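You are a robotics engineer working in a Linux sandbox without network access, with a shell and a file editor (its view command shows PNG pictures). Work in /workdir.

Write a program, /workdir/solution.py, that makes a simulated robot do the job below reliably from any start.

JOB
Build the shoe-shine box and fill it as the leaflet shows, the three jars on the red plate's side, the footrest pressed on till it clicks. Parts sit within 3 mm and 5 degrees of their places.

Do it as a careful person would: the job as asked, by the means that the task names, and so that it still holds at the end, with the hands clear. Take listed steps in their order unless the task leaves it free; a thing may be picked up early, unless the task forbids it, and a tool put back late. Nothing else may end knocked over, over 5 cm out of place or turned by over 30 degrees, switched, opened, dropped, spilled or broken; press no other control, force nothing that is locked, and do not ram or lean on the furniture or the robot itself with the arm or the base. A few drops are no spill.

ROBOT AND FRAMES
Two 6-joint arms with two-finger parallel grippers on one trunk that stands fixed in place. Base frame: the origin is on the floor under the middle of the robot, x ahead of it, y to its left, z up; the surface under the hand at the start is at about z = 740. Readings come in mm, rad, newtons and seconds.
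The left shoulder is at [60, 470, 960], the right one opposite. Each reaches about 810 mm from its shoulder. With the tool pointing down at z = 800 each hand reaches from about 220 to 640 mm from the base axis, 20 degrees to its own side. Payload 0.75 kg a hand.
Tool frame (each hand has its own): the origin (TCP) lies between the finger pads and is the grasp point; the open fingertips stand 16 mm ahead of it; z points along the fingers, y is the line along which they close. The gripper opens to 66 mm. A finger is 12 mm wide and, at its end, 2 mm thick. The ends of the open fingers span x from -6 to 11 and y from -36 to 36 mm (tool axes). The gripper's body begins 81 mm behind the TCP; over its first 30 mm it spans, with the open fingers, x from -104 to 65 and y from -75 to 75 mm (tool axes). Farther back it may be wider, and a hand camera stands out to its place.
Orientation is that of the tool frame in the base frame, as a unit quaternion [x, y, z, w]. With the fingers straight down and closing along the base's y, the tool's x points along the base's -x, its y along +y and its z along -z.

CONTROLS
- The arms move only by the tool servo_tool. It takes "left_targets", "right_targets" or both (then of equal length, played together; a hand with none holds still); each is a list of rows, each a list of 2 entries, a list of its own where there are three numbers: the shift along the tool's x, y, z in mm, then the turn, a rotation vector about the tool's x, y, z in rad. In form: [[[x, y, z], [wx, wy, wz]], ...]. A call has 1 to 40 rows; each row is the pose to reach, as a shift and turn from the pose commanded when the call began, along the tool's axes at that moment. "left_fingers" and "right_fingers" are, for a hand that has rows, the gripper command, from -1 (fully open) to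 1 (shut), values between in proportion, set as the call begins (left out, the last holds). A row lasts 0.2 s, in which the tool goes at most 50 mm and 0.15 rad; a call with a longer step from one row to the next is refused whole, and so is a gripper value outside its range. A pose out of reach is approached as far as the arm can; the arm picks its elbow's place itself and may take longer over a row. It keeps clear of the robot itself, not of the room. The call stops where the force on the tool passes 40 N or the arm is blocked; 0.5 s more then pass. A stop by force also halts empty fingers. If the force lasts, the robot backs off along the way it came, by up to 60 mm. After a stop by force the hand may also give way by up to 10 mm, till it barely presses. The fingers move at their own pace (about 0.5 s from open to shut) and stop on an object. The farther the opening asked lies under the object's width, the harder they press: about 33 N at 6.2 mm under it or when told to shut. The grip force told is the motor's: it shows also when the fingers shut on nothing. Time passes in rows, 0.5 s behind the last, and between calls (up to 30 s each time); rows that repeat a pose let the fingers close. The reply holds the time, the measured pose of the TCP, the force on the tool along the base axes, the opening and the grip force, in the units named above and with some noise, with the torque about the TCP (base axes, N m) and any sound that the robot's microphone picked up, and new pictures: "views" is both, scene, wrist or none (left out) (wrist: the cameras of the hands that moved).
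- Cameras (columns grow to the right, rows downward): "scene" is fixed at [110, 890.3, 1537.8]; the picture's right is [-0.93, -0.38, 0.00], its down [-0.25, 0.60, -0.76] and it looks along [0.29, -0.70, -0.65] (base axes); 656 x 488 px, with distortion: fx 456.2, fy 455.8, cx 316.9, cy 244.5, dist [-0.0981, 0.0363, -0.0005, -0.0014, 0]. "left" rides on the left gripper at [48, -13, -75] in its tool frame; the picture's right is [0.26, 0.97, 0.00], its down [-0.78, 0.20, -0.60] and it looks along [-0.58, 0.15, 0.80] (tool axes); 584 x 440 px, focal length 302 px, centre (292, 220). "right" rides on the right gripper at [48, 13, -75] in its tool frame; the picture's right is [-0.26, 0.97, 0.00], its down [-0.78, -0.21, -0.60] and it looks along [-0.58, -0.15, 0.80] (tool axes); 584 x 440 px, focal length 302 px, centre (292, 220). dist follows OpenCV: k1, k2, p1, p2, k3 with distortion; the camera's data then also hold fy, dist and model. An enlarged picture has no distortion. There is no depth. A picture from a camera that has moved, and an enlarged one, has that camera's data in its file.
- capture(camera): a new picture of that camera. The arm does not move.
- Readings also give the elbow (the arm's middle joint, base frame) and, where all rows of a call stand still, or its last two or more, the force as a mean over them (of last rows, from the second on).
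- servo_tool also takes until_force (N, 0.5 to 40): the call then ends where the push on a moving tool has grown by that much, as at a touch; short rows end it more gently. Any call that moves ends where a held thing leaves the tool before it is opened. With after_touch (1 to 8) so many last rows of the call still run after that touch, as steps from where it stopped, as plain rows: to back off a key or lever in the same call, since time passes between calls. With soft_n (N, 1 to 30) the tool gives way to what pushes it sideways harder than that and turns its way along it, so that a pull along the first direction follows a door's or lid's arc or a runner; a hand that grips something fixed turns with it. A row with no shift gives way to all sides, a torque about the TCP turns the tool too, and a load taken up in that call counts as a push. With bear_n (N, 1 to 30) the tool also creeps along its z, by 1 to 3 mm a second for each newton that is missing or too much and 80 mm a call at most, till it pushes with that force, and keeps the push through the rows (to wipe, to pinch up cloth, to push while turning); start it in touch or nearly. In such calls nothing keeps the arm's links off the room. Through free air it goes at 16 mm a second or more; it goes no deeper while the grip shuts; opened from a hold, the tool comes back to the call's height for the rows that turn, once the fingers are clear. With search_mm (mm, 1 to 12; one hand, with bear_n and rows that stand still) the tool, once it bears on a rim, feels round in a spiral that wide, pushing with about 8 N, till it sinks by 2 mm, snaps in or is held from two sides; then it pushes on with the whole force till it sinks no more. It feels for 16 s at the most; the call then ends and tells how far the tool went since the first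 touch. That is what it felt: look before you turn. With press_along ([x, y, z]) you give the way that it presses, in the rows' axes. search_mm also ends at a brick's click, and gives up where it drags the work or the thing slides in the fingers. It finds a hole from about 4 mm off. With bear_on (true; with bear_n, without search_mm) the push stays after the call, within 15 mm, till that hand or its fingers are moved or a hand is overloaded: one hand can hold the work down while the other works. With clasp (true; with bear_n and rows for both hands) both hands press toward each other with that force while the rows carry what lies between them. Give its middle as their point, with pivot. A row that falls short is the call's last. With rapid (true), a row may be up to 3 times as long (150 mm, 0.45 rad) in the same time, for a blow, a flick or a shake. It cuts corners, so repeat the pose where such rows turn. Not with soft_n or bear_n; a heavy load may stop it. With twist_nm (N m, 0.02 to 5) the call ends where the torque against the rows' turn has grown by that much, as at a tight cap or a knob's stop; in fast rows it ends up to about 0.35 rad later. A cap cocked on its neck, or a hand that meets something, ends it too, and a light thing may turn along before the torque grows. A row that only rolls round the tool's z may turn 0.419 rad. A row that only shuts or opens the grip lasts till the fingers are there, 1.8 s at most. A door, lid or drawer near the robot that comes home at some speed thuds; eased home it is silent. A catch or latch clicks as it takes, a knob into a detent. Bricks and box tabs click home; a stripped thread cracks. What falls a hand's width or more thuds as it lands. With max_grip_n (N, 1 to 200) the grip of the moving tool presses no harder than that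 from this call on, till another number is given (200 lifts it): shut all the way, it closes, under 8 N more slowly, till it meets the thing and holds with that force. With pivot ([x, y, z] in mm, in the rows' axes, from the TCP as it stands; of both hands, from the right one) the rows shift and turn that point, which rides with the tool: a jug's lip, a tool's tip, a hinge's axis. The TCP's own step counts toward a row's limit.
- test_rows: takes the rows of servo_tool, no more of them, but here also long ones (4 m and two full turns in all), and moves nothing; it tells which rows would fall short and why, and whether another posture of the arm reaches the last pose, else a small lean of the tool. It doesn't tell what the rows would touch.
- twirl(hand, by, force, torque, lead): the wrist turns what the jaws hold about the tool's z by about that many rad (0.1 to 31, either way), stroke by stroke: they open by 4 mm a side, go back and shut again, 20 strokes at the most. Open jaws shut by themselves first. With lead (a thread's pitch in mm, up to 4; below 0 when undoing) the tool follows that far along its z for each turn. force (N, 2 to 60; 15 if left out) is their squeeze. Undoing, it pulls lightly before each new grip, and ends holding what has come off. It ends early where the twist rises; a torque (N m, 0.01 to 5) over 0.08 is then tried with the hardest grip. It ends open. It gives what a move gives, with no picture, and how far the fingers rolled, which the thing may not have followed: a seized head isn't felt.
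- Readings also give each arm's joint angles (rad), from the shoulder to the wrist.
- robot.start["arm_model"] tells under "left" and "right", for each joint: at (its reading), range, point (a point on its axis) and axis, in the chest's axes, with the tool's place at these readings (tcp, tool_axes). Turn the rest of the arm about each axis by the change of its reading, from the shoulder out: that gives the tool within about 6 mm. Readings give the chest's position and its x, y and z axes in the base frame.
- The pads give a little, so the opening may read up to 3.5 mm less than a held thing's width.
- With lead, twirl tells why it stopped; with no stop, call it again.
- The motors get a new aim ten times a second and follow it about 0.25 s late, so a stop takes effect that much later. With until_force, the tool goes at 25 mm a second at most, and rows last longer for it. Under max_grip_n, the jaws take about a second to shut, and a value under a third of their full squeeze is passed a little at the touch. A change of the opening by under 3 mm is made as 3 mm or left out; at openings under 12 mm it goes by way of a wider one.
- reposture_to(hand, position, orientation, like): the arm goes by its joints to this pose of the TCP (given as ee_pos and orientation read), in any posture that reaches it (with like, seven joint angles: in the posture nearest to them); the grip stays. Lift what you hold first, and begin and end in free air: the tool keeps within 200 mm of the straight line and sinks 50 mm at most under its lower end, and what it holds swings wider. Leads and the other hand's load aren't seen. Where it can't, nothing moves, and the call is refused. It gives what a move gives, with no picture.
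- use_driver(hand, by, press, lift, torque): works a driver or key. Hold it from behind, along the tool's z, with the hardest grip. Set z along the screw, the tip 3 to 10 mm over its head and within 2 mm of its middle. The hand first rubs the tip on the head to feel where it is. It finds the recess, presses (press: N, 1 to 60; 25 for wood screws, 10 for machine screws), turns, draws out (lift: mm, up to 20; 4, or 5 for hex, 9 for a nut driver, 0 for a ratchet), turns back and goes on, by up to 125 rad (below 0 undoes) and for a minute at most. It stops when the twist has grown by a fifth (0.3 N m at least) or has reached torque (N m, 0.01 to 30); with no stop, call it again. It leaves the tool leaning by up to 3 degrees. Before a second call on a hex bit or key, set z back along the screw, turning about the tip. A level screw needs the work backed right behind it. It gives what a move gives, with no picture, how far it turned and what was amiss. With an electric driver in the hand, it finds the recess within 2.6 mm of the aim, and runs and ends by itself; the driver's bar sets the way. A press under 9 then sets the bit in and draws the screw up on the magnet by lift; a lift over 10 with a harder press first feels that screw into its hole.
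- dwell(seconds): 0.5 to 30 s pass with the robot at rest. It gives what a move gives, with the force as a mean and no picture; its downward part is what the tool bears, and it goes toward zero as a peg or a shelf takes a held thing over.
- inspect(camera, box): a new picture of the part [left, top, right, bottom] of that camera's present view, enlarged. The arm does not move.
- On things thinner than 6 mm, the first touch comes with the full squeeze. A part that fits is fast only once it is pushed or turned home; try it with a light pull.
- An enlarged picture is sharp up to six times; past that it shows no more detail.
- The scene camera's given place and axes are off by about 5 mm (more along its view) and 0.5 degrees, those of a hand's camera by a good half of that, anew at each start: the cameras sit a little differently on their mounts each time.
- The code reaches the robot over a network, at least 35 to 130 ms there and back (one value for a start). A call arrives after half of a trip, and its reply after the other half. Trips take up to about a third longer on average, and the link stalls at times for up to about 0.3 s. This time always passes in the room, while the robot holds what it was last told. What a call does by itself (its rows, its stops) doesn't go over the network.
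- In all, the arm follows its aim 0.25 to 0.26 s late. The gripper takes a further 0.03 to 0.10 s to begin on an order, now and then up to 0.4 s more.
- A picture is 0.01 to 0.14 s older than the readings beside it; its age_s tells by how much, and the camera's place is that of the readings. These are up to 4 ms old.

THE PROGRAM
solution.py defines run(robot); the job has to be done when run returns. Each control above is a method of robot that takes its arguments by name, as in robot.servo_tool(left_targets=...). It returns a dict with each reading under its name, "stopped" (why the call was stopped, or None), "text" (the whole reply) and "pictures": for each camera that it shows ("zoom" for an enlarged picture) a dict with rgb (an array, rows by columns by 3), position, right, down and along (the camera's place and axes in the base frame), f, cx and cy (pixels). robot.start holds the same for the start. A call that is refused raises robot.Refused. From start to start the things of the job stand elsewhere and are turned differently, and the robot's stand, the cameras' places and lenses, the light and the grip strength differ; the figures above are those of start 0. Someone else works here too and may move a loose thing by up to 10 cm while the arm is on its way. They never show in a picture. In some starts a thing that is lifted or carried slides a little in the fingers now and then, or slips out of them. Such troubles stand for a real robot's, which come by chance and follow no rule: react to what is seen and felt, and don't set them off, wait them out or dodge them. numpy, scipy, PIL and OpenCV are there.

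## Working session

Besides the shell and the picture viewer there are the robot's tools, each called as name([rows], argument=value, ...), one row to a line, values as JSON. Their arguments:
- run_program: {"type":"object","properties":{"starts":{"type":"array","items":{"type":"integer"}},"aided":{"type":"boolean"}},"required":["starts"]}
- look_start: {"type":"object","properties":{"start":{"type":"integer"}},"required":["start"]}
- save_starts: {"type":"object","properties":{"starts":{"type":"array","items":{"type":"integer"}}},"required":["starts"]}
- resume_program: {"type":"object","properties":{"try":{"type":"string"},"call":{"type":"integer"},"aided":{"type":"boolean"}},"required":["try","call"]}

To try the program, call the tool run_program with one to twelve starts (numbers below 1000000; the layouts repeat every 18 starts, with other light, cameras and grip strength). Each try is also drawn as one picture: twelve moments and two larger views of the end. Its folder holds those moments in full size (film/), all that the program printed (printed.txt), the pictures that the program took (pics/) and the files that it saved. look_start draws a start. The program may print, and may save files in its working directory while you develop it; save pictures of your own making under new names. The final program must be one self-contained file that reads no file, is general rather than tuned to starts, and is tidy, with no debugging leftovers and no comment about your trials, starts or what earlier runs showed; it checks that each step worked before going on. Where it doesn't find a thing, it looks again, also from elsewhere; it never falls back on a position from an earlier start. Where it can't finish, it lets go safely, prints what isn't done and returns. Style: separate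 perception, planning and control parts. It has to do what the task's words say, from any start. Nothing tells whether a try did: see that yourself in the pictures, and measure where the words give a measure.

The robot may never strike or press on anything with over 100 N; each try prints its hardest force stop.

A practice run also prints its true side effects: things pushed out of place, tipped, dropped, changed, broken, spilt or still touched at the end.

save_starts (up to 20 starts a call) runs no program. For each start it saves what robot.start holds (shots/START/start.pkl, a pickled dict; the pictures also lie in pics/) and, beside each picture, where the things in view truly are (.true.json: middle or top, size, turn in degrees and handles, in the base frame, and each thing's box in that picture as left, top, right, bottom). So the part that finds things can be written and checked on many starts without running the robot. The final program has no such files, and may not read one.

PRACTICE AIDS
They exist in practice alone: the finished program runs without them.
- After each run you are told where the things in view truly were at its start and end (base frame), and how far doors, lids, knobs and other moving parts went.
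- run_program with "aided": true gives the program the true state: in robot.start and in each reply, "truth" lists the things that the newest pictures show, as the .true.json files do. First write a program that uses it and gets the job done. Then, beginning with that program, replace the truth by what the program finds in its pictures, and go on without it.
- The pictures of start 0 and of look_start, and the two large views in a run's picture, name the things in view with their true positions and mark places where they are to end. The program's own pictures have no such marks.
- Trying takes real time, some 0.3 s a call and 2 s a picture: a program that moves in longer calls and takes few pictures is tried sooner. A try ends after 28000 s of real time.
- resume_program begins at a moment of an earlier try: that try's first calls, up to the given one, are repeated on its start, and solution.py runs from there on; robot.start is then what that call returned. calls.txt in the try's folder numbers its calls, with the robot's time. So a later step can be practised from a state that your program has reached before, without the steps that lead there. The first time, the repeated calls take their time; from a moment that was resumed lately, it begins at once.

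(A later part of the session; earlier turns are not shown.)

```bash
cd /workdir && cat src/g_grasps.py src/h_planning.py src/i_transfer.py
```

```text
# ======================================================================================
# Planning: where things belong, and how they can be held
# ======================================================================================

FITS = {POST: (None, 7.0, 12.0), LONG_PANEL: (POST, 114.0, 46.0), SHORT_PANEL: (POST, 67.0, 46.0),
        DIVIDER: (LONG_PANEL, 74.5, WALL), HANDLE: (SHORT_PANEL, 121.5, WALL), RAIL: (POST, POST_Y, 12.0),
        FOOTREST: (HANDLE, 28.0, 11.0)}


class Goal:
    """A place in the box, in the floor's frame.

    A part meets its mates at two mouths along its x, and goes into them by `rise` mm.
    """

    def __init__(self, kind, x, y, z, yaw=0):
        self.kind, self.T, self.body = kind, upright(x, y, z, yaw * RAD), None
        self.mate, self.span, self.rise = FITS.get(kind, (None, 20.0, WALL))
        self.ends = vec((-self.span, 0, kind.shape.low[2]), (self.span, 0, kind.shape.low[2]))
        self.mouths = self.ends + self.rise * UP


def leaflet_steps():
    """The leaflet's steps in their order; within a step the order is free."""
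    corners = ((-1, -1), (1, -1), (1, 1), (-1, 1))
    return [
        [Goal(POST, sx * POST_X, sy * POST_Y, 0, 90 * k) for k, (sx, sy) in enumerate(corners)],
        [Goal(LONG_PANEL, 0, s * POST_Y, 0, 90 + 90 * s) for s in (-1, 1)],
        [Goal(SHORT_PANEL, s * POST_X, 0, 0, 90 * s) for s in (-1, 1)],
        [Goal(DIVIDER, s * DIVIDER_X, 0, 0, 90) for s in (-1, 1)],
        [Goal(HANDLE, 0, 0, 0)],
        [Goal(RAIL, s * POST_X, 0, 46, 90) for s in (-1, 1)],
        [Goal(kind, s * ITEM_X, -ITEM_Y, 0) for s, kind in ((0, BROWN_JAR), (-1, BLACK_JAR), (1, WHITE_JAR))],
        [Goal(kind, s * ITEM_X, ITEM_Y, 0) for s, kind in ((0, BRUSH), (-1, BOTTLE), (1, CAN))],
        [Goal(FOOTREST, 0, 0, 124)],
    ]


class Box:
    """The box, as far as it is built."""

    def __init__(self, scene):
        self.scene, self.steps = scene, leaflet_steps()
        self.goals = [goal for step in self.steps for goal in step]

    def loose(self, kind):
        return [body for body in self.scene.all(kind) if all(goal.body is not body for goal in self.goals)]

    def mates(self, goal):
        """The filled goals whose parts take a goal's two ends; none if that is the floor."""
        filled = [g for g in self.goals if g.kind is goal.mate and g.body is not None]
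        return [min(filled, key=lambda g: g.kind.shape.distance(apply(inverse(g.T), [mouth])))
                for mouth in apply(goal.T, goal.mouths) if filled]

    def seat(self, goal):
        """A goal's pose in the base frame, as its mates really stand."""
        off = np.zeros((2, 3))
        for k, mate in enumerate(self.mates(goal)):
            off[k] = apply(inverse(goal.T) @ mate.body.T @ inverse(mate.T) @ goal.T, goal.mouths[k]) - goal.mouths[k]
        x, y, _ = off.mean(0)
        return self.scene.floor.world() @ goal.T @ upright(x, y, 0, (off[1, 1] - off[0, 1]) / (2 * goal.span))

    def misfit(self, goal, body):
        """How far each end of a body is from its place, in the goal's axes."""
        return apply(inverse(self.seat(goal)) @ body.world(), goal.ends) - goal.ends


class Grasp:
    """A tool pose in a thing's frame, the thing's width there, and how unwelcome that hold is."""

    def __init__(self, T, width, cost=0.0):
        self.T, self.width, self.cost = T, width, cost
        self.opening = min(FULL_GAP, width + 13)


def pinches(point, closing, width, cost=0.0, ahead=0.0, count=24):
    """The grasps that close along an axis on a point, which lies `ahead` of the TCP."""
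    y = unit(closing)
    z = unit(np.cross(y, np.cross(-UP, y))) if abs(y[2]) < 0.9 else vec(0, 1, 0)
    square_on = pose(np.c_[np.cross(y, z), y, z], point)
    return [Grasp(square_on @ pose(rot_y(pitch) @ rot_z(roll)) @ shift(z=-ahead), width, cost + ahead / 12)
            for pitch in np.arange(count) * 2 * np.pi / count for roll in HALVES]


def board_pinches(places, thickness, z=33):
    grasps = []
    for x in places:
        grasps += pinches((x, 0, z), (0, 1, 0), thickness, (x / 55) ** 2, count=48 if abs(x) > 90 else 24)
        grasps += pinches((x, 0, WALL / 2), UP, WALL, 3 + (x / 55) ** 2, 17 - thickness / 2)
    return grasps


def round_pinches(*levels):
    return [grasp for z, width, cost, ahead in levels for grasp in pinches((0, 0, z), (0, 1, 0), width, cost, ahead)]


def all_pinches(kind):
    if kind is POST:
        return [grasp for closing in np.eye(3)[:2] for z, cost, ahead in ((26, 0, 0), (36, 0.5, 0), (12, 1, 0), (23, 0.5, 8))
                for grasp in pinches((0, 0, z), closing, 28, cost, ahead)]
    if kind is LONG_PANEL:
        return board_pinches((0, -22, 22, -58, 58, -75, 75, -92, 92, -106, 106), 10)
    if kind is SHORT_PANEL:
        return board_pinches((-18, 18, -33, 33, -48, 48), 10)
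    if kind is DIVIDER:
        return board_pinches((20, 36, 52), 6)
    if kind is HANDLE:
        return [grasp for x, z, cost in ((0, 120, 0), (22, 118, 0.2), (45, 114, 0.7), (62, 105, 1.3), (62, 60, 2), (0, 30, 2))
                for grasp in pinches((x, 0, z), (0, 1, 0), 10, cost)] + board_pinches((105,), 10)
    if kind is RAIL:
        return [grasp for x in (0, 25, 50) for ahead in (13, 14.5)
                for grasp in pinches((x, 0, 6), (0, 1, 0), 28, (x / 55) ** 2, ahead)]
    if kind is FOOTREST:
        return [grasp for x, width, cost in ((-18, 39, 0), (-60, 44, 2), (50, 56, 2)) for ahead in (0, 8)
                for grasp in pinches((x, 0, 16), (0, 1, 0), width, cost, ahead)]
    if kind is BOTTLE:
        return round_pinches((93, 24.6, 0, 0), (95, 24.6, 0, 10), (55, 44, 0.5, 0), (30, 44, 1, 0))
    if kind is CAN:
        return round_pinches((85, 43.4, 0, 0), (92, 43.4, 0, 10), (60, 43.4, 0.3, 0), (35, 43.4, 1, 0))
    if kind is BRUSH:
        return round_pinches((68, 30, 0, 0), (68, 30, 0, 10), (42, 18, 1, 0), (24, 45, 2, 8))
    return round_pinches((45, 46, 0, 0), (54, 47, 0.3, 0), (55, 47, 0, 10), (22, 46, 1, 0))


@functools.cache
def grasps_of(kind):
    """The grasps of a kind that leave room for the hand; its `same` turns give the others."""
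    grasps = all_pinches(kind)
    poses, openings = np.array([g.T for g in grasps]), np.array([g.opening for g in grasps])
    room = Space([Body(kind)], ()).hand(poses, openings)
    return [grasp for grasp, free in zip(grasps, room) if free > 2.5]


# ======================================================================================
# Planning: room, routes and viewpoints
# ======================================================================================

FIXTURES = [Body(Kind(name, Shape().block(box).done(), "black")) for name, box in (
    ("table", (150, 1000, -900, 900, 600, TABLE_Z)), ("platform", (-200, 190, -800, 800, 600, 826)),
    ("left shoulder", (-20, 135, 395, 545, 600, 1000)), ("right shoulder", (-20, 135, -545, -395, 600, 1000)))]
BACK_OFF = 45.0


@functools.cache
def skin_of(shape, spacing):
    return shape.skin(spacing)


class Space:
    """Tells how far, up to FAR mm, a hand, an arm or a thing is from some obstacles."""

    FAR = 28.0

    def __init__(self, obstacles, fixtures=FIXTURES):
        self.obstacles = [(inverse(body.world()), body.shape) for body in (*obstacles, *fixtures)]

    def shape(self, poses, shape, spacing):
        points = skin_of(shape, spacing)
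        room = np.full(len(poses), self.FAR)
        for back, obstacle in self.obstacles:
            local = back @ poses
            half = (obstacle.high - obstacle.low) / 2 + self.FAR
            reach = np.abs(local[:, :3, :3]) @ (shape.high - shape.middle)
            middles = local[:, :3, :3] @ shape.middle + local[:, :3, 3]
            near = np.flatnonzero((np.abs(middles - obstacle.middle) < half + reach).all(1))
            for some in np.array_split(near, len(near) // 100 + 1) if len(near) else ():
                cloud = apply(local[some], points)
                inside = (np.abs(cloud - obstacle.middle) < half).all(2)
                if inside.any():
                    distances = np.full(inside.shape, self.FAR)
                    distances[inside] = obstacle.distance(cloud[inside])
                    room[some] = np.minimum(room[some], distances.min(1))
        return room

    def hand(self, poses, gap):
        fingers = [self.shape(poses @ shift(y=sign * gap / 2), shape, 6) for sign, shape in FINGER_SHAPES.items()]
        return np.min(fingers + [self.shape(poses, PALM_SHAPE, 12) - 2], axis=0)

    def arm(self, arm, postures):
        """The room of an arm in these postures, with its fingers and its load as they are."""
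        poses = arm.tool.true_pose(postures)
        forearm = joint_frames(arm.side, postures + arm.tool.offsets(postures))[2]
        room = np.minimum(self.hand(poses, arm.gap), self.shape(forearm, FOREARM_SHAPE, 24) - 6)
        if arm.held is not None:
            room = np.minimum(room, self.shape(poses @ arm.held.T, arm.held.shape, 8))
        return room


class Planner:
    def __init__(self, rig, scene):
        self.rig, self.scene = rig, scene
        self.rng = np.random.default_rng(0)

    def standing(self, but=None):
        """The things that are in neither hand."""
        return [b for b in self.scene.things if b is not but and all(b is not arm.held for arm in self.rig.arms)]

    def space(self, arm):
        """All that an arm can run into now."""
        return Space([b for b in self.scene.things if b is not arm.held] + self.rig.other(arm).bodies)

    def route(self, arm, goal, margin=14.0):
        """Postures that lead from the present one to `goal` with room to spare, or None."""
        space, ends = self.space(arm), np.array([arm.q, goal])
        end_room = space.arm(arm, ends)
        raised = arm.tool.readings_for(shift(z=vec(25, 60, 110, 170))[:, None] @ arm.tool.true_pose(ends)).reshape(-1, 6)
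        drawn = arm.tool.readings_for(arm.tool.true_pose(ends) @ shift(z=vec(-30, -80))[:, None]).reshape(-1, 6)
        share = self.rng.uniform(-0.1, 1.1, (70, 1))
        others = ends[0] + share * (ends[1] - ends[0]) + self.rng.normal(size=(70, 6)) * 0.22 - vec(0, 0.35, 0, 0, 0, 0)
        nodes = np.r_[raised, drawn, others]
        nodes = nodes[joint_room(nodes) > 0]
        nodes = np.r_[ends, nodes[space.arm(arm, nodes) > margin]] if len(nodes) else ends
        lengths = norm((nodes[:, None] - nodes) * vec(450, 450, 350, 180, 220, 120), 2) + 10
        checked = set()
        for _ in range(250):
            before = dijkstra(lengths, indices=1, return_predecessors=True)[1]
            if before[0] < 0:
                break
            path = [0]
            while path[-1] != 1:
                path.append(before[path[-1]])
            for i, j in zip(path, path[1:]):
                if (i, j) not in checked:
                    way = np.linspace(0, lengths[i, j], int(lengths[i, j] / 14) + 3)
                    needed = np.full(len(way), margin)
                    for node, gone in ((i, way), (j, way[::-1])):
                        if node < 2:
                            needed = np.minimum(needed, end_room[node] - 1.5 + 0.1 * gone)
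                    if (space.arm(arm, np.linspace(nodes[i], nodes[j], len(way))) < needed).any():
                        lengths[i, j] = lengths[j, i] = 0
                        break
                    checked.add((i, j))
            else:
                return nodes[path[1:]]
        return None

    def hook(self, arm):
        """The tool's pose in the floor's frame with its fingertips in the hole nearest to its shoulder."""
        floor = self.scene.floor.world()
        holes = apply(floor, [(x, y, -6) for x in (-POST_X, POST_X) for y in (-POST_Y, POST_Y)])
        hole = holes[norm(holes - SHOULDER[arm.side], 1).argmin()]
        poses = pose(tool_turn(QUARTERS[:, None] + yaw_of(floor), vec(0, 10) * RAD).reshape(-1, 3, 3), hole) @ pose(p=-FINGER_TIP)
        ease = np.minimum(joint_room(arm.tool.readings_for(poses)), 0.3) - 2 * (1 + poses[:, 2, 2])
        return inverse(floor) @ poses[ease.argmax()]

    def _views(self, arm, target, distances, aside=()):
        """Free postures in which an arm's camera looks at a point, and their views."""
        other = self.rig.other(arm)
        turns = tool_turn(np.arange(24)[:, None] * np.pi / 12, vec(-25, -10, 5, 20, 35, 50) * RAD).reshape(-1, 3, 3)
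        rays = unit(vec((0, -0.3, 1), (-0.4, -0.45, 1), (0.4, -0.45, 1), (0, 0.05, 1)))
        targets = apply(arm.camera.T, (vec(*distances)[:, None, None] * rays).reshape(-1, 3))
        postures = arm.tool.readings_for((pose(turns, target)[:, None] @ pose(p=-targets)).reshape(-1, 4, 4))
        postures = self.rng.permutation(postures[joint_room(postures) > 0.08])[:500]
        space = Space([b for b in self.scene.things if b is not arm.held] + list(aside))
        postures = postures[space.arm(arm, postures) > 20][:150]
        views = []
        for T in arm.tool.true_pose(postures):
            own = [Body(b.kind, T @ b.T) for b in (*arm.fingers.values(), arm.held) if b is not None]
            views.append(View(Frame(T @ arm.camera.T), own + list(aside[:len(other.bodies)])))
        return postures, views

    def overviews(self, arm, place, count=4):
        """Some postures, high up, from which an arm's camera sees the table round a place."""
        ground = np.r_[place[:2], TABLE_Z + 22]
        postures, views = self._views(arm, ground, (280, 340, 400))
        points = ground + np.c_[self.rng.normal(size=(80, 2)) * 65, np.zeros(80)]
        sights = [view.shows(points, self.scene.things) / view.project(ground)[1] for view in views]
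        eyes = np.reshape([view.camera.T[:3, 3] for view in views], (-1, 3))
        usable = arm.tool.true_pose(postures)[:, 2, 3] > TABLE_Z + 180
        chosen, wanted = [], np.ones(len(points))
        while usable.any() and len(chosen) < count:
            best = np.argmax(np.where(usable, np.array(sights) @ wanted, -1))
            chosen.append(postures[best])
            wanted[sights[best] > 0] *= 0.4
            usable &= norm(eyes - eyes[best], 1) > 90
        return chosen

    def viewpoints(self, arm, subjects, focus, aside=()):
        """Postures from which an arm's camera would tell most about some bodies near the points
        `focus`, the best first. What the other camera sees of them now is taken as known."""
        other = self.rig.other(arm)
        postures, views = self._views(arm, focus.mean(0), (130, 175, 240, 330), other.bodies + list(aside))
        things = [b for b in self.scene.things if b is not arm.held]
        sight = [v.shows(focus, [b for b in things if b not in subjects]).mean()
                 / np.sqrt(v.project(focus.mean(0))[1]) for v in views]
        present = View(other.camera, other.bodies[:2])
        known = [Edges(present, b, b.world(), things).promise() + np.diag(spread(2, 2, 2, 2, 2, 2) ** -2.0) for b in subjects]

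        def doubt(k):
            total = 0.0
            for body, information in zip(subjects, known):
                covariance = np.linalg.inv(information + Edges(views[k], body, body.world(), things).promise())
                local = apply(inverse(body.world()), focus)
                for point in local[body.shape.distance(local) < 15]:
                    J = adjoint(pose(p=-point))[:3]
                    total += np.trace(J @ covariance @ J.T)
            return total * (1 + 0.05 * norm(postures[k] - arm.q))

        return [postures[k] for k in sorted(np.argsort(sight)[::-1][:30], key=doubt)]


# ======================================================================================
# Planning: by which hands and grasps a thing gets to its goal
# ======================================================================================

REGRASP_COST, HANDOVER_COST = 4.0, 12.0
MEETING_PLACES = ((380, 0, 960), (380, 0, 1030))
STAGE_RISE = 45.0


def stop_costs(arm, places, grasps, rise, space):
    """For each place and grasp, what it costs to take or leave a thing there: going along the
    fingers with the hand open, and straight up or down by `rise` with it shut."""
    poses = (places[..., None, :, :] @ np.array([g.T for g in grasps]))
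    widths, openings = (np.broadcast_to([getattr(g, size) for g in grasps], poses.shape[:-2])
                        for size in ("width", "opening"))
    stations = [(poses, openings), (poses @ shift(z=-BACK_OFF), openings), (shift(z=rise + 10) @ poses, widths),
                (poses @ shift(z=-BACK_OFF / 2), openings), (shift(z=rise / 2) @ poses, widths)]
    ease, room = np.where(poses[..., 2, 2] < -0.25, 1.0, -1.0), np.full(widths.shape, Space.FAR)
    for (T, _), slack in zip(stations, (-0.03, 0.03, 0.0)):
        live = ease > 0
        ease[live] = np.minimum(ease[live], joint_room(arm.tool.readings_for(T[live])) + slack)
    for T, gap in stations:
        live = (ease > 0) & (room > 1.5)
        room[live] = np.minimum(room[live], space.hand(T[live], gap[live]))
    costs = 1.5 * ramp(ease, 0.3, 0) ** 2 + 2 * ramp(room, 7, 1.5) ** 2 + 2.5 * (1 + poses[..., 2, 2])
    return np.where((ease > 0) & (room > 1.5), costs, np.inf)


def placing_costs(arm, floor, goal, grasps, space):
    """For each grasp, what it costs to put a thing in at its goal, and how it is turned there.

    A round thing may be set down a little tilted, as it rights itself.
    """
    tilts = vec(0, -7, 7) * RAD if goal.kind.round else vec(0)
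    turns = shift(z=23 * np.abs(tilts)) @ pose(rot_z(goal.kind.same))[:, None] @ pose(rot_x(tilts))
    turns = turns.reshape(-1, 4, 4)
    costs = stop_costs(arm, floor @ goal.T @ turns, grasps, goal.rise, space) + 0.3 * turns[:, 2, 3:]
    return costs.min(0) + [g.cost for g in grasps], turns[costs.argmin(0)]


def goal_costs(arms, floor, goals, some):
    """What it would cost to fill some of the goals, each in its turn, with the floor at that pose."""
    built, costs = [Body(FLOOR, floor)], {}
    for goal in goals:
        if goal in some:
            costs[goal] = min(placing_costs(arm, floor, goal, grasps_of(goal.kind), Space(built))[0].min() for arm in arms)
        built.append(Body(goal.kind, floor @ goal.T))
    return costs


def floor_move(arms, scene, goals):
    """How far to draw the floor so that all goals are in reach, and which rails are in its way."""
    def trouble(costs):
        return sum(np.clip(cost - 2.2, 0, 10) for cost in costs.values())

    floor = scene.floor.world()
    costs = goal_costs(arms, floor, goals, goals)
    hard = [goal for goal in goals if costs[goal] > 2.2]
    options = [(trouble(costs) - 2.5, vec(0, 0), [])]
    for length, bearing in itertools.product((25, 40, 55, 70), vec(0, -30, 30, -60, 60) * RAD):
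        offset = -length * vec(np.cos(bearing), np.sin(bearing))
        there = shift(*offset) @ floor
        near = [body for body in scene.things if body is not scene.floor and Space([body], ()).shape(
            there[None], FLOOR.shape, 8)[0] < (27 if body.kind in (RAIL, *BOARDS) else 12)]
        effort = length / 40 + 0.7 * len(near)
        movable = all(body.kind is RAIL and body.world()[0, 3] + offset[0] > 272 for body in near)
        if movable and effort < min(option[0] for option in options):
            options.append((effort + trouble(goal_costs(arms, there, goals, hard)), offset, near))
    for _, offset, near in sorted(options, key=lambda option: option[0]):
        if not offset.any() or max(goal_costs(arms, shift(*offset) @ floor, goals, goals).values()) < np.inf:
            return offset, near


class Transfer:
    """The ways from anywhere to a thing's goal: direct, set down and taken anew, or handed over."""

    def __init__(self, planner, body, goal):
        self.rig, self.scene, self.body, self.goal = planner.rig, planner.scene, body, goal
        self.others = planner.standing(body)
        self.space, self.grasps = Space(self.others), grasps_of(body.kind)
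        self.turns = pose(rot_z(body.kind.same))
        self.direct = {arm: self._placing(arm, self.grasps)[0] for arm in self.rig.arms}

    def _placing(self, arm, grasps):
        return placing_costs(arm, self.scene.floor.world(), self.goal, grasps, self.space)

    def stages(self):
        """Poses on the table or the box's floor, between the arms, where the thing can be left."""
        kind, floor = self.body.kind, self.scene.floor
        attitudes = [rot_z(yaw) for yaw in np.arange(0, 2 * np.pi / len(kind.same) - 1e-6, np.pi / 6)]
        if tilt_of(self.body.world()) > 0.8 and kind is POST:
            attitudes += [rot_z(yaw) @ rot_y(np.pi / 2) @ rot_z(side) for yaw in np.arange(8) * np.pi / 4 for side in QUARTERS]
        x, y = (grid.ravel() for grid in np.meshgrid(np.arange(290, 520, 12), np.arange(-160, 161, 16)))
        reach = np.hypot(x - SHOULDER["left"][0], np.abs(y) + SHOULDER["left"][1])
        on_floor, on_table = Space([b for b in self.others if b is not floor], ()), Space(self.others, ())
        stages = []
        for attitude in attitudes:
            poses = shift(x, y) @ resting(kind, attitude, TABLE_Z)
            corners = apply(poses, list(itertools.product(*zip(kind.shape.low, kind.shape.high))))
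            over = (np.abs(apply(inverse(floor.world()), corners)[..., :2]) < (140, 68)).all((1, 2))
            beside = ~over & self.scene.on_table(corners).all(1)
            poses[over, 2, 3] += floor.world()[2, 3] - TABLE_Z
            room = np.zeros(len(poses))
            for some, space in ((over, on_floor), (beside, on_table)):
                room[some] = np.minimum(*(space.shape(shift(z=z) @ poses[some], kind.shape, 8) for z in (0, 35)))
            for some in (over & (room > 7), beside & (room > 7)):
                if some.any():
                    stages.append(poses[some][(reach - 4 * room)[some].argmin()])
        return np.reshape(stages, (-1, 4, 4))

    def _stage_stops(self, arm, grasps):
        return stop_costs(arm, self.stages[:, None] @ self.turns, grasps, STAGE_RISE, self.space)

    def prospects(self):
        """What the rest of the way costs from each stage, and from each arm's each grasp."""
        holding = np.array([g.cost for g in self.grasps])
        stops = {arm: self._stage_stops(arm, self.grasps).min(1) for arm in self.rig.arms}
        onward = dict(self.direct)
        for _ in range(3):
            staged = REGRASP_COST + np.min([(stops[arm] + onward[arm]).min(1) for arm in onward], axis=0)
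            for arm in onward:
                by_stage = (stops[arm] + staged[:, None]).min(0, initial=np.inf) + holding
                onward[arm] = np.minimum(self.direct[arm], by_stage)
        return staged, onward

    def handover(self, giver, given):
        """How the other hand can take the thing from a grasp: cost, its grasp, the giver's pose."""
        taker, shape = self.rig.other(giver), self.body.shape
        hand = Space([Body(FINGER[sign], given.T @ shift(y=sign * gap / 2)) for sign in (-1, 1)
                      for gap in (given.width, given.opening)] + [Body(PALM, given.T)], ())
        headings = HANDED[giver.side] * vec(20, 45, 70, 95, 120) * RAD
        attitudes = tool_turn(headings[:, None], vec(10, 30, 50, 70, 90) * RAD)[:, :, None] @ rot_z(np.arange(12) * np.pi / 6)
        tools = pose(attitudes.reshape(-1, 1, 3, 3), MEETING_PLACES).reshape(-1, 4, 4)
        tools = tools @ pose(p=-apply(inverse(given.T), shape.middle))
        ease = joint_room(giver.tool.readings_for(tools))
        usable = ease > 0.1
        usable[usable] = np.minimum(self.space.hand(tools[usable], given.width),
                                    self.space.shape(tools[usable] @ inverse(given.T), shape, 8)) > 20
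        tools, ease, costs = tools[usable], ease[usable], self.prospects[1][taker]
        for k in np.argsort(costs)[:np.isfinite(costs).sum()]:
            for turn in self.turns[::1 + len(self.turns) // 12]:
                grasp = Grasp(turn @ self.grasps[k].T, self.grasps[k].width)
                way = grasp.T @ shift(z=-BACK_OFF * vec(0, 0.5, 1))
                if len(tools) and hand.hand(way, grasp.opening).min() > 10:
                    taking = (tools @ inverse(given.T))[:, None] @ way
                    both = np.minimum(ease, joint_room(taker.tool.readings_for(taking)).min(1))
                    best = both.argmax()
                    if both[best] > 0.1 and self.space.hand(taking[best], grasp.opening).min() > 20:
                        return HANDOVER_COST + costs[k], grasp, tools[best]
        return np.inf, None, None

    def pickup(self, direct_only):
        """The best way to take the thing from where it rests: cost, arm and grasp."""
        stops = {arm: stop_costs(arm, self.body.world() @ self.turns, self.grasps, 30, self.space)
                 for arm in self.rig.arms}

        def options(onward):
            for arm, costs in stops.items():
                total = costs.min(0) + onward[arm]
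                for k in np.argsort(total)[:6]:
                    grasp = self.grasps[k]
                    yield total[k], arm, Grasp(self.turns[costs[:, k].argmin()] @ grasp.T, grasp.width)

        def cheapest(some):
            return min(some, key=lambda option: option[0])

        best = cheapest(options(self.direct))
        if direct_only:
            return best
        best = cheapest(options(self.prospects[1]))
        if best[0] == np.inf:
            holding = dict.fromkeys(stops, [g.cost for g in self.grasps])
            best = cheapest([best] + [(cost + self.handover(arm, grasp)[0], arm, grasp)
                                      for cost, arm, grasp in options(holding) if cost < np.inf])
        return best

    def next_move(self, arm):
        """What to do with the thing in a hand: ("place", its turn at the goal), ("stage", a pose),
        ("hand over", (the other hand's grasp, this hand's pose)) or (None, None)."""
        held = Grasp(inverse(self.body.T), arm.gap)
        cost, turn = (column[0] for column in self._placing(arm, [held]))
        if cost < 2 * REGRASP_COST:
            return "place", turn
        costs = self._stage_stops(arm, [held])[..., 0] + self.prospects[0][:, None]
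        if min(cost, costs.min(initial=np.inf)) == np.inf:
            cost, *meeting = self.handover(arm, held)
            return ("hand over", meeting) if cost < np.inf else (None, None)
        if cost <= costs.min(initial=np.inf):
            return "place", turn
        stage, turn = np.unravel_index(costs.argmin(), costs.shape)
        return "stage", self.stages[stage] @ self.turns[turn]
```

```bash
cd /workdir && cat src/j_control.py src/k_moves.py
```

```text
# ======================================================================================
# Control: the arms
# ======================================================================================

class Setback(Exception):
    """A step did not work; it may work when it is tried again."""


class Lost(Setback):
    """A thing is not where it was taken to be."""

    def __init__(self, body):
        super().__init__(f"the {body.kind.name} is not where it was")
        self.body = body


class Arm:
    """One arm, steered by its joints so that their sag and friction can be allowed for."""

    STEP, TURN = 45.0, 0.14

    def __init__(self, rig, side):
        self.rig, self.side = rig, side
        self.tool = Linkage(side)
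        self.camera = Camera(CAMERA_MOUNT[side], self.tool)
        self.fingers = {sign: Body(FINGER[sign], parent=self.tool) for sign in (-1, 1)}
        self.links = {1: Body(UPPER_LINK), 2: Body(LOWER_LINK)}
        self.bodies = [*self.fingers.values(), Body(PALM, parent=self.tool), *self.links.values()]
        rig.belief.add(self.tool, Linkage.SPREAD)
        rig.belief.add(self.camera, spread(2.3, 2.3, 2.3, 0.18, 0.18, 0.18))
        self.aim, self.command, self.reply, self.heading = None, None, None, np.ones(6)
        self.trim = {1: np.zeros(6), -1: np.zeros(6)}
        self.gap, self.force, self.held, self.hold_gap = FULL_GAP, np.zeros(3), None, 0.0

    @property
    def q(self):
        return self.tool.q

    def note(self, reply):
        side = self.side
        q = np.delete(reply[side + "_joint angles"], 2)
        T = pose(Rotation.from_quat(reply[side + "_orientation"]).as_matrix(), reply[side + "_ee_pos"])
        weight = 1 / vec(0.12, 0.12, 0.12, 1e-3, 1e-3, 1e-3)
        J = adjoint(inverse(T)) @ joint_motions(side, q) * weight[:, None]
        miss = untwist(inverse(tool_pose(side, q)) @ T) * weight
        self.tool.note(q + np.linalg.solve(J.T @ J + np.eye(6) / 4e-4 ** 2, J.T @ miss), self.rig.belief)
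        self.gap, self.force = reply[side + "_finger_gap"], vec(*reply[side + "_ft_force"])
        for sign, finger in self.fingers.items():
            finger.T = shift(y=sign * self.gap / 2)
        frames = joint_frames(side, self.q + self.tool.offsets(self.q))
        for k, link in self.links.items():
            link.T = frames[k]

    def lag(self, q, heading):
        """How far each joint's aim has to lead it while it moves that way."""
        load = weight_torques(q)[1]
        middle = vec(0, -3.8 - 3 * load, -6.5, 0, -0.9, 0)
        half = vec(2.5, 10.8 + 1.3 * load, 6.5, 2.6, 3.4, 2.0)
        return 1e-3 * (middle + heading * half) + ((1 + heading) * self.trim[1] + (1 - heading) * self.trim[-1]) / 2

    def take_over(self):
        """Sets the robot's aim anew, after it has dropped the last one."""
        self.aim = self.q + self.lag(self.q, 0 * self.heading)
        T = tool_pose(self.side, self.aim)
        self.command = pose(T[:3, :3], T[:3, 3].round(1))
        try:
            self.rig.call("reposture_to", hand=self.side, position=self.command[:3, 3].tolist(),
                          orientation=Rotation.from_matrix(T[:3, :3]).as_quat().tolist(),
                          like=np.insert(self.aim, 2, 0).tolist())
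        except self.rig.robot.Refused:
            self.aim = self.q.copy()
            self.command = tool_pose(self.side, self.q)

    def send(self, aims, hold=1, **options):
        """Plays joint aims as rows; tells whether the arm went through all of them."""
        rows, last = [], self.aim
        for aim in aims:
            way = tool_pose(self.side, np.linspace(last, aim, 9))
            steps = np.array([untwist(T) for T in inverse(way[:-1]) @ way[1:]])
            count = int(8 * max(norm(steps[:, :3], 1).max() / self.STEP, norm(steps[:, 3:], 1).max() / self.TURN)) + 1
            rows += list(np.linspace(last, aim, count + 1)[1:])
            last = aim
        rows += [last] * hold
        for first in range(0, len(rows), 40):
            batch = np.array(rows[first:first + 40])
            steps = np.array([untwist(T) for T in inverse(self.command) @ tool_pose(self.side, batch)])
            steps = np.c_[steps[:, :3].round(1), steps[:, 3:].round(4)]
            options[self.side + "_targets"] = steps.reshape(-1, 2, 3).tolist()
            self.reply = self.rig.call("servo_tool", **options)
            self.aim, self.command = batch[-1], self.command @ twist(steps[-1])
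            cut_short = self.reply["stopped"] or any("out of reach" in key for key in self.reply)
            if cut_short:
                self.take_over()
            if self.held is not None and self.gap < 0.4 * self.hold_gap:
                raise Lost(self.held)
            if cut_short:
                return False
        return True

    def follow(self, path, free=True, hold=1, **options):
        """Moves through postures. After a `free` move, one that touched nothing, it learns the lags."""
        if self.aim is None:
            self.take_over()
        start, aims = self.q, []
        turning, aim = start.copy(), self.aim.copy()
        for q in path:
            moves = (q - turning) * self.heading
            reverses = moves < -3e-4
            self.heading = np.where(reverses, -self.heading, self.heading)
            if reverses.any():
                aims.append(np.where(reverses, turning + 0.7 * self.lag(turning, self.heading)
                                     + 0.3 * self.lag(turning, 0 * self.heading), aim))
            active = np.abs(moves) > 3e-4
            turning = np.where(active, q, turning)
            aim = np.where(active, q + self.lag(q, self.heading), aim)
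            aims.append(aim)
        if not self.send(aims, hold, **options):
            return False
        if free:
            miss = (self.aim - self.q - self.lag(self.q, self.heading)).clip(-0.008, 0.008)
            gain = np.where(np.abs(self.q - start) > 1.5e-3, 0.3, 0.0)
            for way, trim in self.trim.items():
                trim += miss * gain * np.where(self.heading == way, 1.0, 0.2)
        return True

    def glide(self, *poses, step=8.0, **options):
        """Moves the tool in straight lines through some poses."""
        path, last = [], self.tool.T
        for T in poses:
            way = untwist(inverse(last) @ T)
            count = int(max(norm(way[:3]), 100 * norm(way[3:])) / step) + 1
            path += [last @ twist(way * share) for share in np.arange(1, count + 1) / count]
            last = T
        return self.follow(self.tool.readings_for(np.array(path)), **options)

    def strive(self, T):
        """Moves the aim on by most of what the tool lacks of a pose, so that its push builds up."""
        self.send([self.aim + 0.7 * (self.tool.readings_for(T) - self.q)])

    def relax(self):
        """Takes the aim back to where the arm is, so that it presses on nothing."""
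        self.send([self.q + self.lag(self.q, 0 * self.heading)])

    def grip(self, gap):
        """Sets the opening; at 0 the fingers shut with their full force."""
        if self.aim is None:
            self.take_over()
        if gap == 0 or abs(gap - self.gap) > 1:
            self.send([self.aim], hold=2, **{self.side + "_fingers": round(1 - 2 * gap / FULL_GAP, 3)})


class Rig:
    """The robot: its two arms and their cameras."""

    def __init__(self, robot):
        self.robot, self.belief = robot, Belief()
        self.arms = [Arm(self, side) for side in SIDES]
        self.note(robot.start)

    def note(self, reply):
        if "left_ee_pos" in reply:
            for arm in self.arms:
                arm.note(reply)

    def call(self, control, **arguments):
        reply = getattr(self.robot, control)(**arguments)
        self.note(reply)
        return reply

    def other(self, arm):
        return self.arms[arm is self.arms[0]]

    def picture(self, arm, box=None):
        """A picture from a hand's camera, or an enlarged one of the part `box` of its view."""
        if box is None:
            data = self.call("capture", camera=arm.side)["pictures"][arm.side]
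        else:
            data = self.call("inspect", camera=arm.side, box=box)["pictures"]["zoom"]
        return Picture(data, arm.camera, [*arm.fingers.values(), *self.other(arm).bodies])


# ======================================================================================
# Control: going, looking, taking and handing over
# ======================================================================================

SURVEY = {
    "left": ((400, 100, 1020, -25, -10), (400, 130, 950, -40, 15), (300, 100, 1020, -25, -10), (400, 100, 960, 0, -25),
             (500, 220, 1020, -75, -10), (350, 340, 1020, -25, -25), (400, 520, 1020, -25, -25),
             (400, 520, 960, 0, -25), (550, 400, 960, 75, -25), (400, 340, 1020, 0, -25), (330, 200, 980, 5, 30)),
    "right": ((350, -80, 1020, 0, -10), (400, -60, 950, 40, 15), (300, -80, 1020, 25, -10), (500, -130, 980, 75, 5),
              (350, -260, 1020, 25, -10), (300, -260, 1020, -10, -10), (450, -320, 1020, 0, -25),
              (550, -320, 1020, 75, -10), (600, -440, 960, 75, -10), (570, -500, 960, 40, -5),
              (350, -440, 960, 25, -25)),
}


class Mover:
    """Moves the arms about the scene and keeps the scene up to date with their cameras."""

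    def __init__(self, robot):
        self.rig = Rig(robot)
        self.belief, self.arms = self.rig.belief, self.rig.arms
        self.scene = Scene(self.belief)
        self.planner = Planner(self.rig, self.scene)

    def try_go(self, arm, posture):
        for margin in (14.0, 7.0):
            path = self.planner.route(arm, posture, margin)
            if path is not None:
                return arm.follow(path)
        return False

    def go(self, arm, T, alone=True):
        """Takes the tool to a pose, moving the other arm out of the way if need be."""
        other, posture = self.rig.other(arm), arm.tool.readings_for(T)
        ways = np.linspace(arm.q, posture, 12)
        if alone and other.held is None and Space(other.bodies, ()).arm(arm, ways).min() < 20:
            self.park(other)
        if not (self.try_go(arm, posture) or self.try_go(arm, posture)):
            raise Setback(f"the {arm.side} arm finds no way")

    def park(self, arm):
        posture = joints_for(arm.side, pose(FINGERS_DOWN, (330, -HANDED[arm.side] * 450, 1030)))
        if norm(arm.q - posture) > 0.1:
            self.try_go(arm, posture)

    def slack(self, body):
        """The covariance of a move that a body may have made since it was last seen."""
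        if body is self.scene.floor:
            return leeway(4, 4, 0.1, 0.05, 0.05, 1.5)
        if body.parent is self.scene.floor:
            return leeway(1.5, 1.5, 1.5, 1.5, 1.5, 1.5)
        if body.parent is not None:
            return leeway(4, 1, 4, 2, 5, 2, at=inverse(body.T))
        return level_doubt(body.T, 6, 0.5, 0.5, 6)

    def look(self, arm, bodies, focus=None):
        """Takes a picture, enlarged round the points `focus` if given, and fits the bodies to it.

        Gives the picture and those of the bodies that it showed.
        """
        picture = self.rig.picture(arm, None if focus is None else View(arm.camera, []).frame(focus))
        return picture, [body for body in bodies
                         if self.scene.see(body, picture, slack=self.slack(body) if focus is None else None)]

    def watch(self, arm, subjects, focus, aside=()):
        """Brings an arm's camera to where it sees some bodies well; tells whether it got there."""
        if arm.held is None and arm.gap < FULL_GAP - 3:
            arm.grip(FULL_GAP)
        return any(self.try_go(arm, q) for q in self.planner.viewpoints(arm, subjects, focus, aside)[:3])

    def survey_pictures(self, arm):
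        """Pictures of the arm's side of the table; the floor in them tells the arm's errors."""
        self.park(self.rig.other(arm))
        arm.grip(FULL_GAP)
        pictures = []
        for x, y, z, heading, lean in SURVEY[arm.side]:
            if not self.try_go(arm, joints_for(arm.side, pose(tool_turn(heading * RAD, lean * RAD), (x, y, z)))):
                continue
            picture = self.rig.picture(arm)
            if not pictures:
                arm.camera.grey = table_tint([picture])
                picture.relight(arm.camera.grey)
                for finger in arm.fingers.values():
                    self.scene.see(finger, picture)
            if self.scene.floor is None:
                self.scene.find(FLOOR, 1, [picture], rests_of(FLOOR), least=0.45)
            else:
                self.scene.see(self.scene.floor, picture, 0.5)
            picture.keep(self.belief)
            pictures.append(picture)
        arm.camera.grey = table_tint(pictures)
        for picture in pictures:
            picture.relight(arm.camera.grey)
        return pictures

    def survey(self):
        pictures = [picture for arm in self.arms for picture in self.survey_pictures(arm)]
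        self.scene.find_missing(KIT, pictures)
        for picture in pictures:
            self.belief.remove(picture.camera)
        return pictures

    def pictures_round(self, place):
        """Pictures of the table round a place, from different sides."""
        pictures = []
        for arm in self.arms:
            postures = self.planner.overviews(arm, place) if arm.held is None else []
            if postures:
                self.park(self.rig.other(arm))
                arm.grip(FULL_GAP)
            for posture in postures:
                if self.try_go(arm, posture):
                    pictures.append(self.look(arm, [self.scene.floor])[0])
                    pictures[-1].keep(self.belief)
        return pictures

    def search(self, place):
        """Looks for what is missing, first round a place and then all over the table."""
        pictures = self.pictures_round(place)
        self.scene.review(pictures)
        self.scene.find_missing(NEEDED, pictures, (place[:2] - 170, place[:2] + 170), fallen=True)
        if self.scene.missing(NEEDED):
            pictures += [picture for arm in self.arms if arm.held is None for picture in self.survey_pictures(arm)]
            self.scene.find_missing(NEEDED, pictures, fallen=True)
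        for picture in pictures:
            self.belief.remove(picture.camera)
        return pictures

    def find_plate(self):
        """Looks at the floor's near side, and turns its frame so that the red plate is at -y."""
        floor = self.scene.floor
        if floor.world()[0, 1] < 0:
            self.belief.turn(floor, pose(rot_z(np.pi)))
        side = np.array([(x, -98, z) for x in np.linspace(-35, 35, 15) for z in (-5, -8, -11)])
        for arm, back in itertools.product(self.arms, (60, 30)):
            spot = apply(floor.world(), (0, -98, 0)) + (-back, -40 * HANDED[arm.side], 150)
            try:
                self.go(arm, pose(tool_turn(20 * RAD * HANDED[arm.side], 15 * RAD), spot))
            except Setback:
                continue
            self.look(arm, [floor])
            points = apply(floor.world(), side)
            picture, _ = self.look(arm, [], points)
            points = points[picture.shows(points, self.scene.things, floor)]
            if len(points) > 10:
                tints = picture.tint(picture.sample(picture.project(points[None])[0]))
                red, tan = (colour_share(colour, tints).mean() for colour in ("red", "tan"))
                if abs(red - tan) > 0.3:
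                    self.belief.turn(floor, pose(rot_z(np.pi * (tan > red))))
                    return
        raise Setback("the red plate cannot be made out")

    def reaches(self, arm, T):
        posture = arm.tool.readings_for(T)
        return joint_room(posture) > 0 and Space(self.planner.standing()).arm(arm, posture[None])[0] > 8

    def close_in(self, arm, body, grasp):
        """Brings the open fingers round a thing, looking at it again and again on the way."""
        arm.grip(grasp.opening)
        for back in (2.2 * BACK_OFF, BACK_OFF):
            stop = body.world() @ grasp.T @ shift(z=-back)
            if back > BACK_OFF and not self.reaches(arm, stop):
                continue
            self.go(arm, stop)
            picture, seen = self.look(arm, [body])
            if not seen and (back == BACK_OFF or in_sight(body, picture, self.scene.things)[1] > 0.3):
                raise Lost(body)
            if seen and norm((inverse(stop) @ body.world() @ grasp.T)[:2, 3]) > 12:
                raise Setback(f"the {body.kind.name} has moved")
        if len(body.kind.alike) > 1 and not self.scene.check_turn(body, picture):
            raise Setback(f"the {body.kind.name} is turned otherwise")
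        arm.glide(body.world() @ grasp.T @ shift(z=-BACK_OFF / 2))
        arm.glide(body.world() @ grasp.T, step=5)
        self.look(arm, [body])
        for _ in range(3):
            if norm((inverse(arm.tool.T) @ body.world() @ grasp.T)[:3, 3]) > 1.5:
                arm.glide(body.world() @ grasp.T)

    def take(self, arm, body, grasp):
        """Takes hold of a thing, which may be in the other hand."""
        self.close_in(arm, body, grasp)
        arm.grip(0)
        if abs(arm.gap - grasp.width + 1.5) > 5:
            self.withdraw(arm, grasp.opening)
            raise Lost(body)
        arm.hold_gap = arm.gap
        self.belief.attach(body, arm.tool)
        self.belief.loosen(body, leeway(0.7, 1.5, 0.7, 1.5, 1.5, 2.5, at=grasp.T))
        arm.held = body

    def check_hold(self, arm):
        """Makes sure that the thing is still in the hand, and how."""
        if not self.look(arm, [arm.held])[1]:
            raise Lost(arm.held)

    def pick(self, arm, body, grasp):
        self.take(arm, body, grasp)
        arm.glide(shift(z=40) @ arm.tool.T, free=False)
        self.check_hold(arm)

    def withdraw(self, arm, opening):
        arm.grip(min(opening, FULL_GAP))
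        arm.glide(arm.tool.T @ shift(z=-BACK_OFF), free=False)

    def let_go(self, arm, support):
        """Leaves the held thing on its support (None: the table) and draws the hand back."""
        body, arm.held = arm.held, None
        arm.relax()
        self.belief.attach(body, support)
        self.belief.loosen(body, leeway(0.7, 0.7, 0.5, 1, 1, 1))
        self.withdraw(arm, arm.gap + 14)

    def set_down(self, arm, place, rise):
        """Lowers the held thing until it rests at a pose given in the floor's frame."""
        body, floor = arm.held, self.scene.floor

        def tool_at(height):
            return shift(z=height) @ floor.world() @ place @ inverse(body.T)

        self.go(arm, tool_at(rise + 10))
        self.look(arm, [floor])
        self.check_hold(arm)
        arm.glide(tool_at(rise + 3), tool_at(6), step=5, free=False)
        for depth in (3, 6, 9):
            arm.glide(tool_at(-depth), step=3, free=False)
            height = (arm.tool.T - tool_at(0))[2, 3]
            if height > 2.5 - depth:
                break
        if height > 5:
            arm.glide(tool_at(rise + 10), free=False)
            raise Setback(f"the {body.kind.name} does not go down")

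    def hand_over(self, giver, grasp, meeting):
        body = giver.held
        self.go(giver, meeting)
        self.check_hold(giver)
        self.take(self.rig.other(giver), body, grasp)
        giver.held = None
        self.withdraw(giver, giver.gap + 14)
        self.check_hold(self.rig.other(giver))

    def move_aside(self, body, offset):
        """Takes a thing and sets it down again a little way off."""
        places, grasps = np.array([body.world(), shift(*offset) @ body.world()]), grasps_of(body.kind)
        space = Space(self.planner.standing(body))
        cost, arm, turn, k = min(((costs.min(), arm, *np.unravel_index(costs.argmin(), costs.shape)) for arm in self.arms
                                  for costs in [stop_costs(arm, places[:, None] @ pose(rot_z(body.kind.same)), grasps, 30, space).sum(0)
                                                + [g.cost for g in grasps]]), key=lambda option: option[0])
        if cost == np.inf:
            raise Setback(f"the {body.kind.name} cannot be moved aside")
        self.pick(arm, body, Grasp(pose(rot_z(body.kind.same[turn])) @ grasps[k].T, grasps[k].width))
        self.set_down(arm, inverse(self.scene.floor.world()) @ places[1], 20)
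        self.let_go(arm, None)

    def drag_floor(self, offset):
        """Draws the bare floor along with the shut fingertips in its two near holes."""
        floor, hooks = self.scene.floor, {}
        for arm in self.arms:
            hook = self.planner.hook(arm)
            arm.grip(FULL_GAP / 2)
            self.go(arm, shift(z=40) @ floor.world() @ hook, alone=False)
            self.look(arm, [floor])
            arm.grip(0)
            arm.glide(shift(z=12) @ floor.world() @ hook)
            for _ in range(5):
                arm.glide(floor.world() @ hook, step=3, free=False)
                if (arm.tool.T - floor.world() @ hook)[2, 3] < 3:
                    break
                arm.glide(shift(z=10) @ floor.world() @ hook, free=False)
            hooks[arm] = floor.world() @ hook
        length, way = norm(offset), unit(offset)
        for _ in range(int(length / 3) + 10):
            gone = min((arm.tool.T - hooks[arm])[:2, 3] @ way for arm in self.arms)
            say('drag', [(arm.tool.T - hooks[arm])[:3, 3] for arm in self.arms], [a.force for a in self.arms])
            if gone > length + 1:
                break
            for arm in self.arms:
                arm.strive(shift(*way * min(gone + 6, length + 5)) @ hooks[arm])
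        for arm in self.arms:
            arm.relax()
        self.belief.loosen(floor, leeway(3, 3, 0.1, 0.05, 0.05, 1.5))
        floor.put(shift(*np.mean([(arm.tool.T - hooks[arm])[:2, 3] for arm in self.arms], axis=0) - 2 * way) @ floor.T)
        for arm in self.arms:
            arm.glide(shift(z=70) @ arm.tool.T, free=False)
            arm.grip(FULL_GAP)
            if not self.look(arm, [floor])[1]:
                raise Lost(floor)
```

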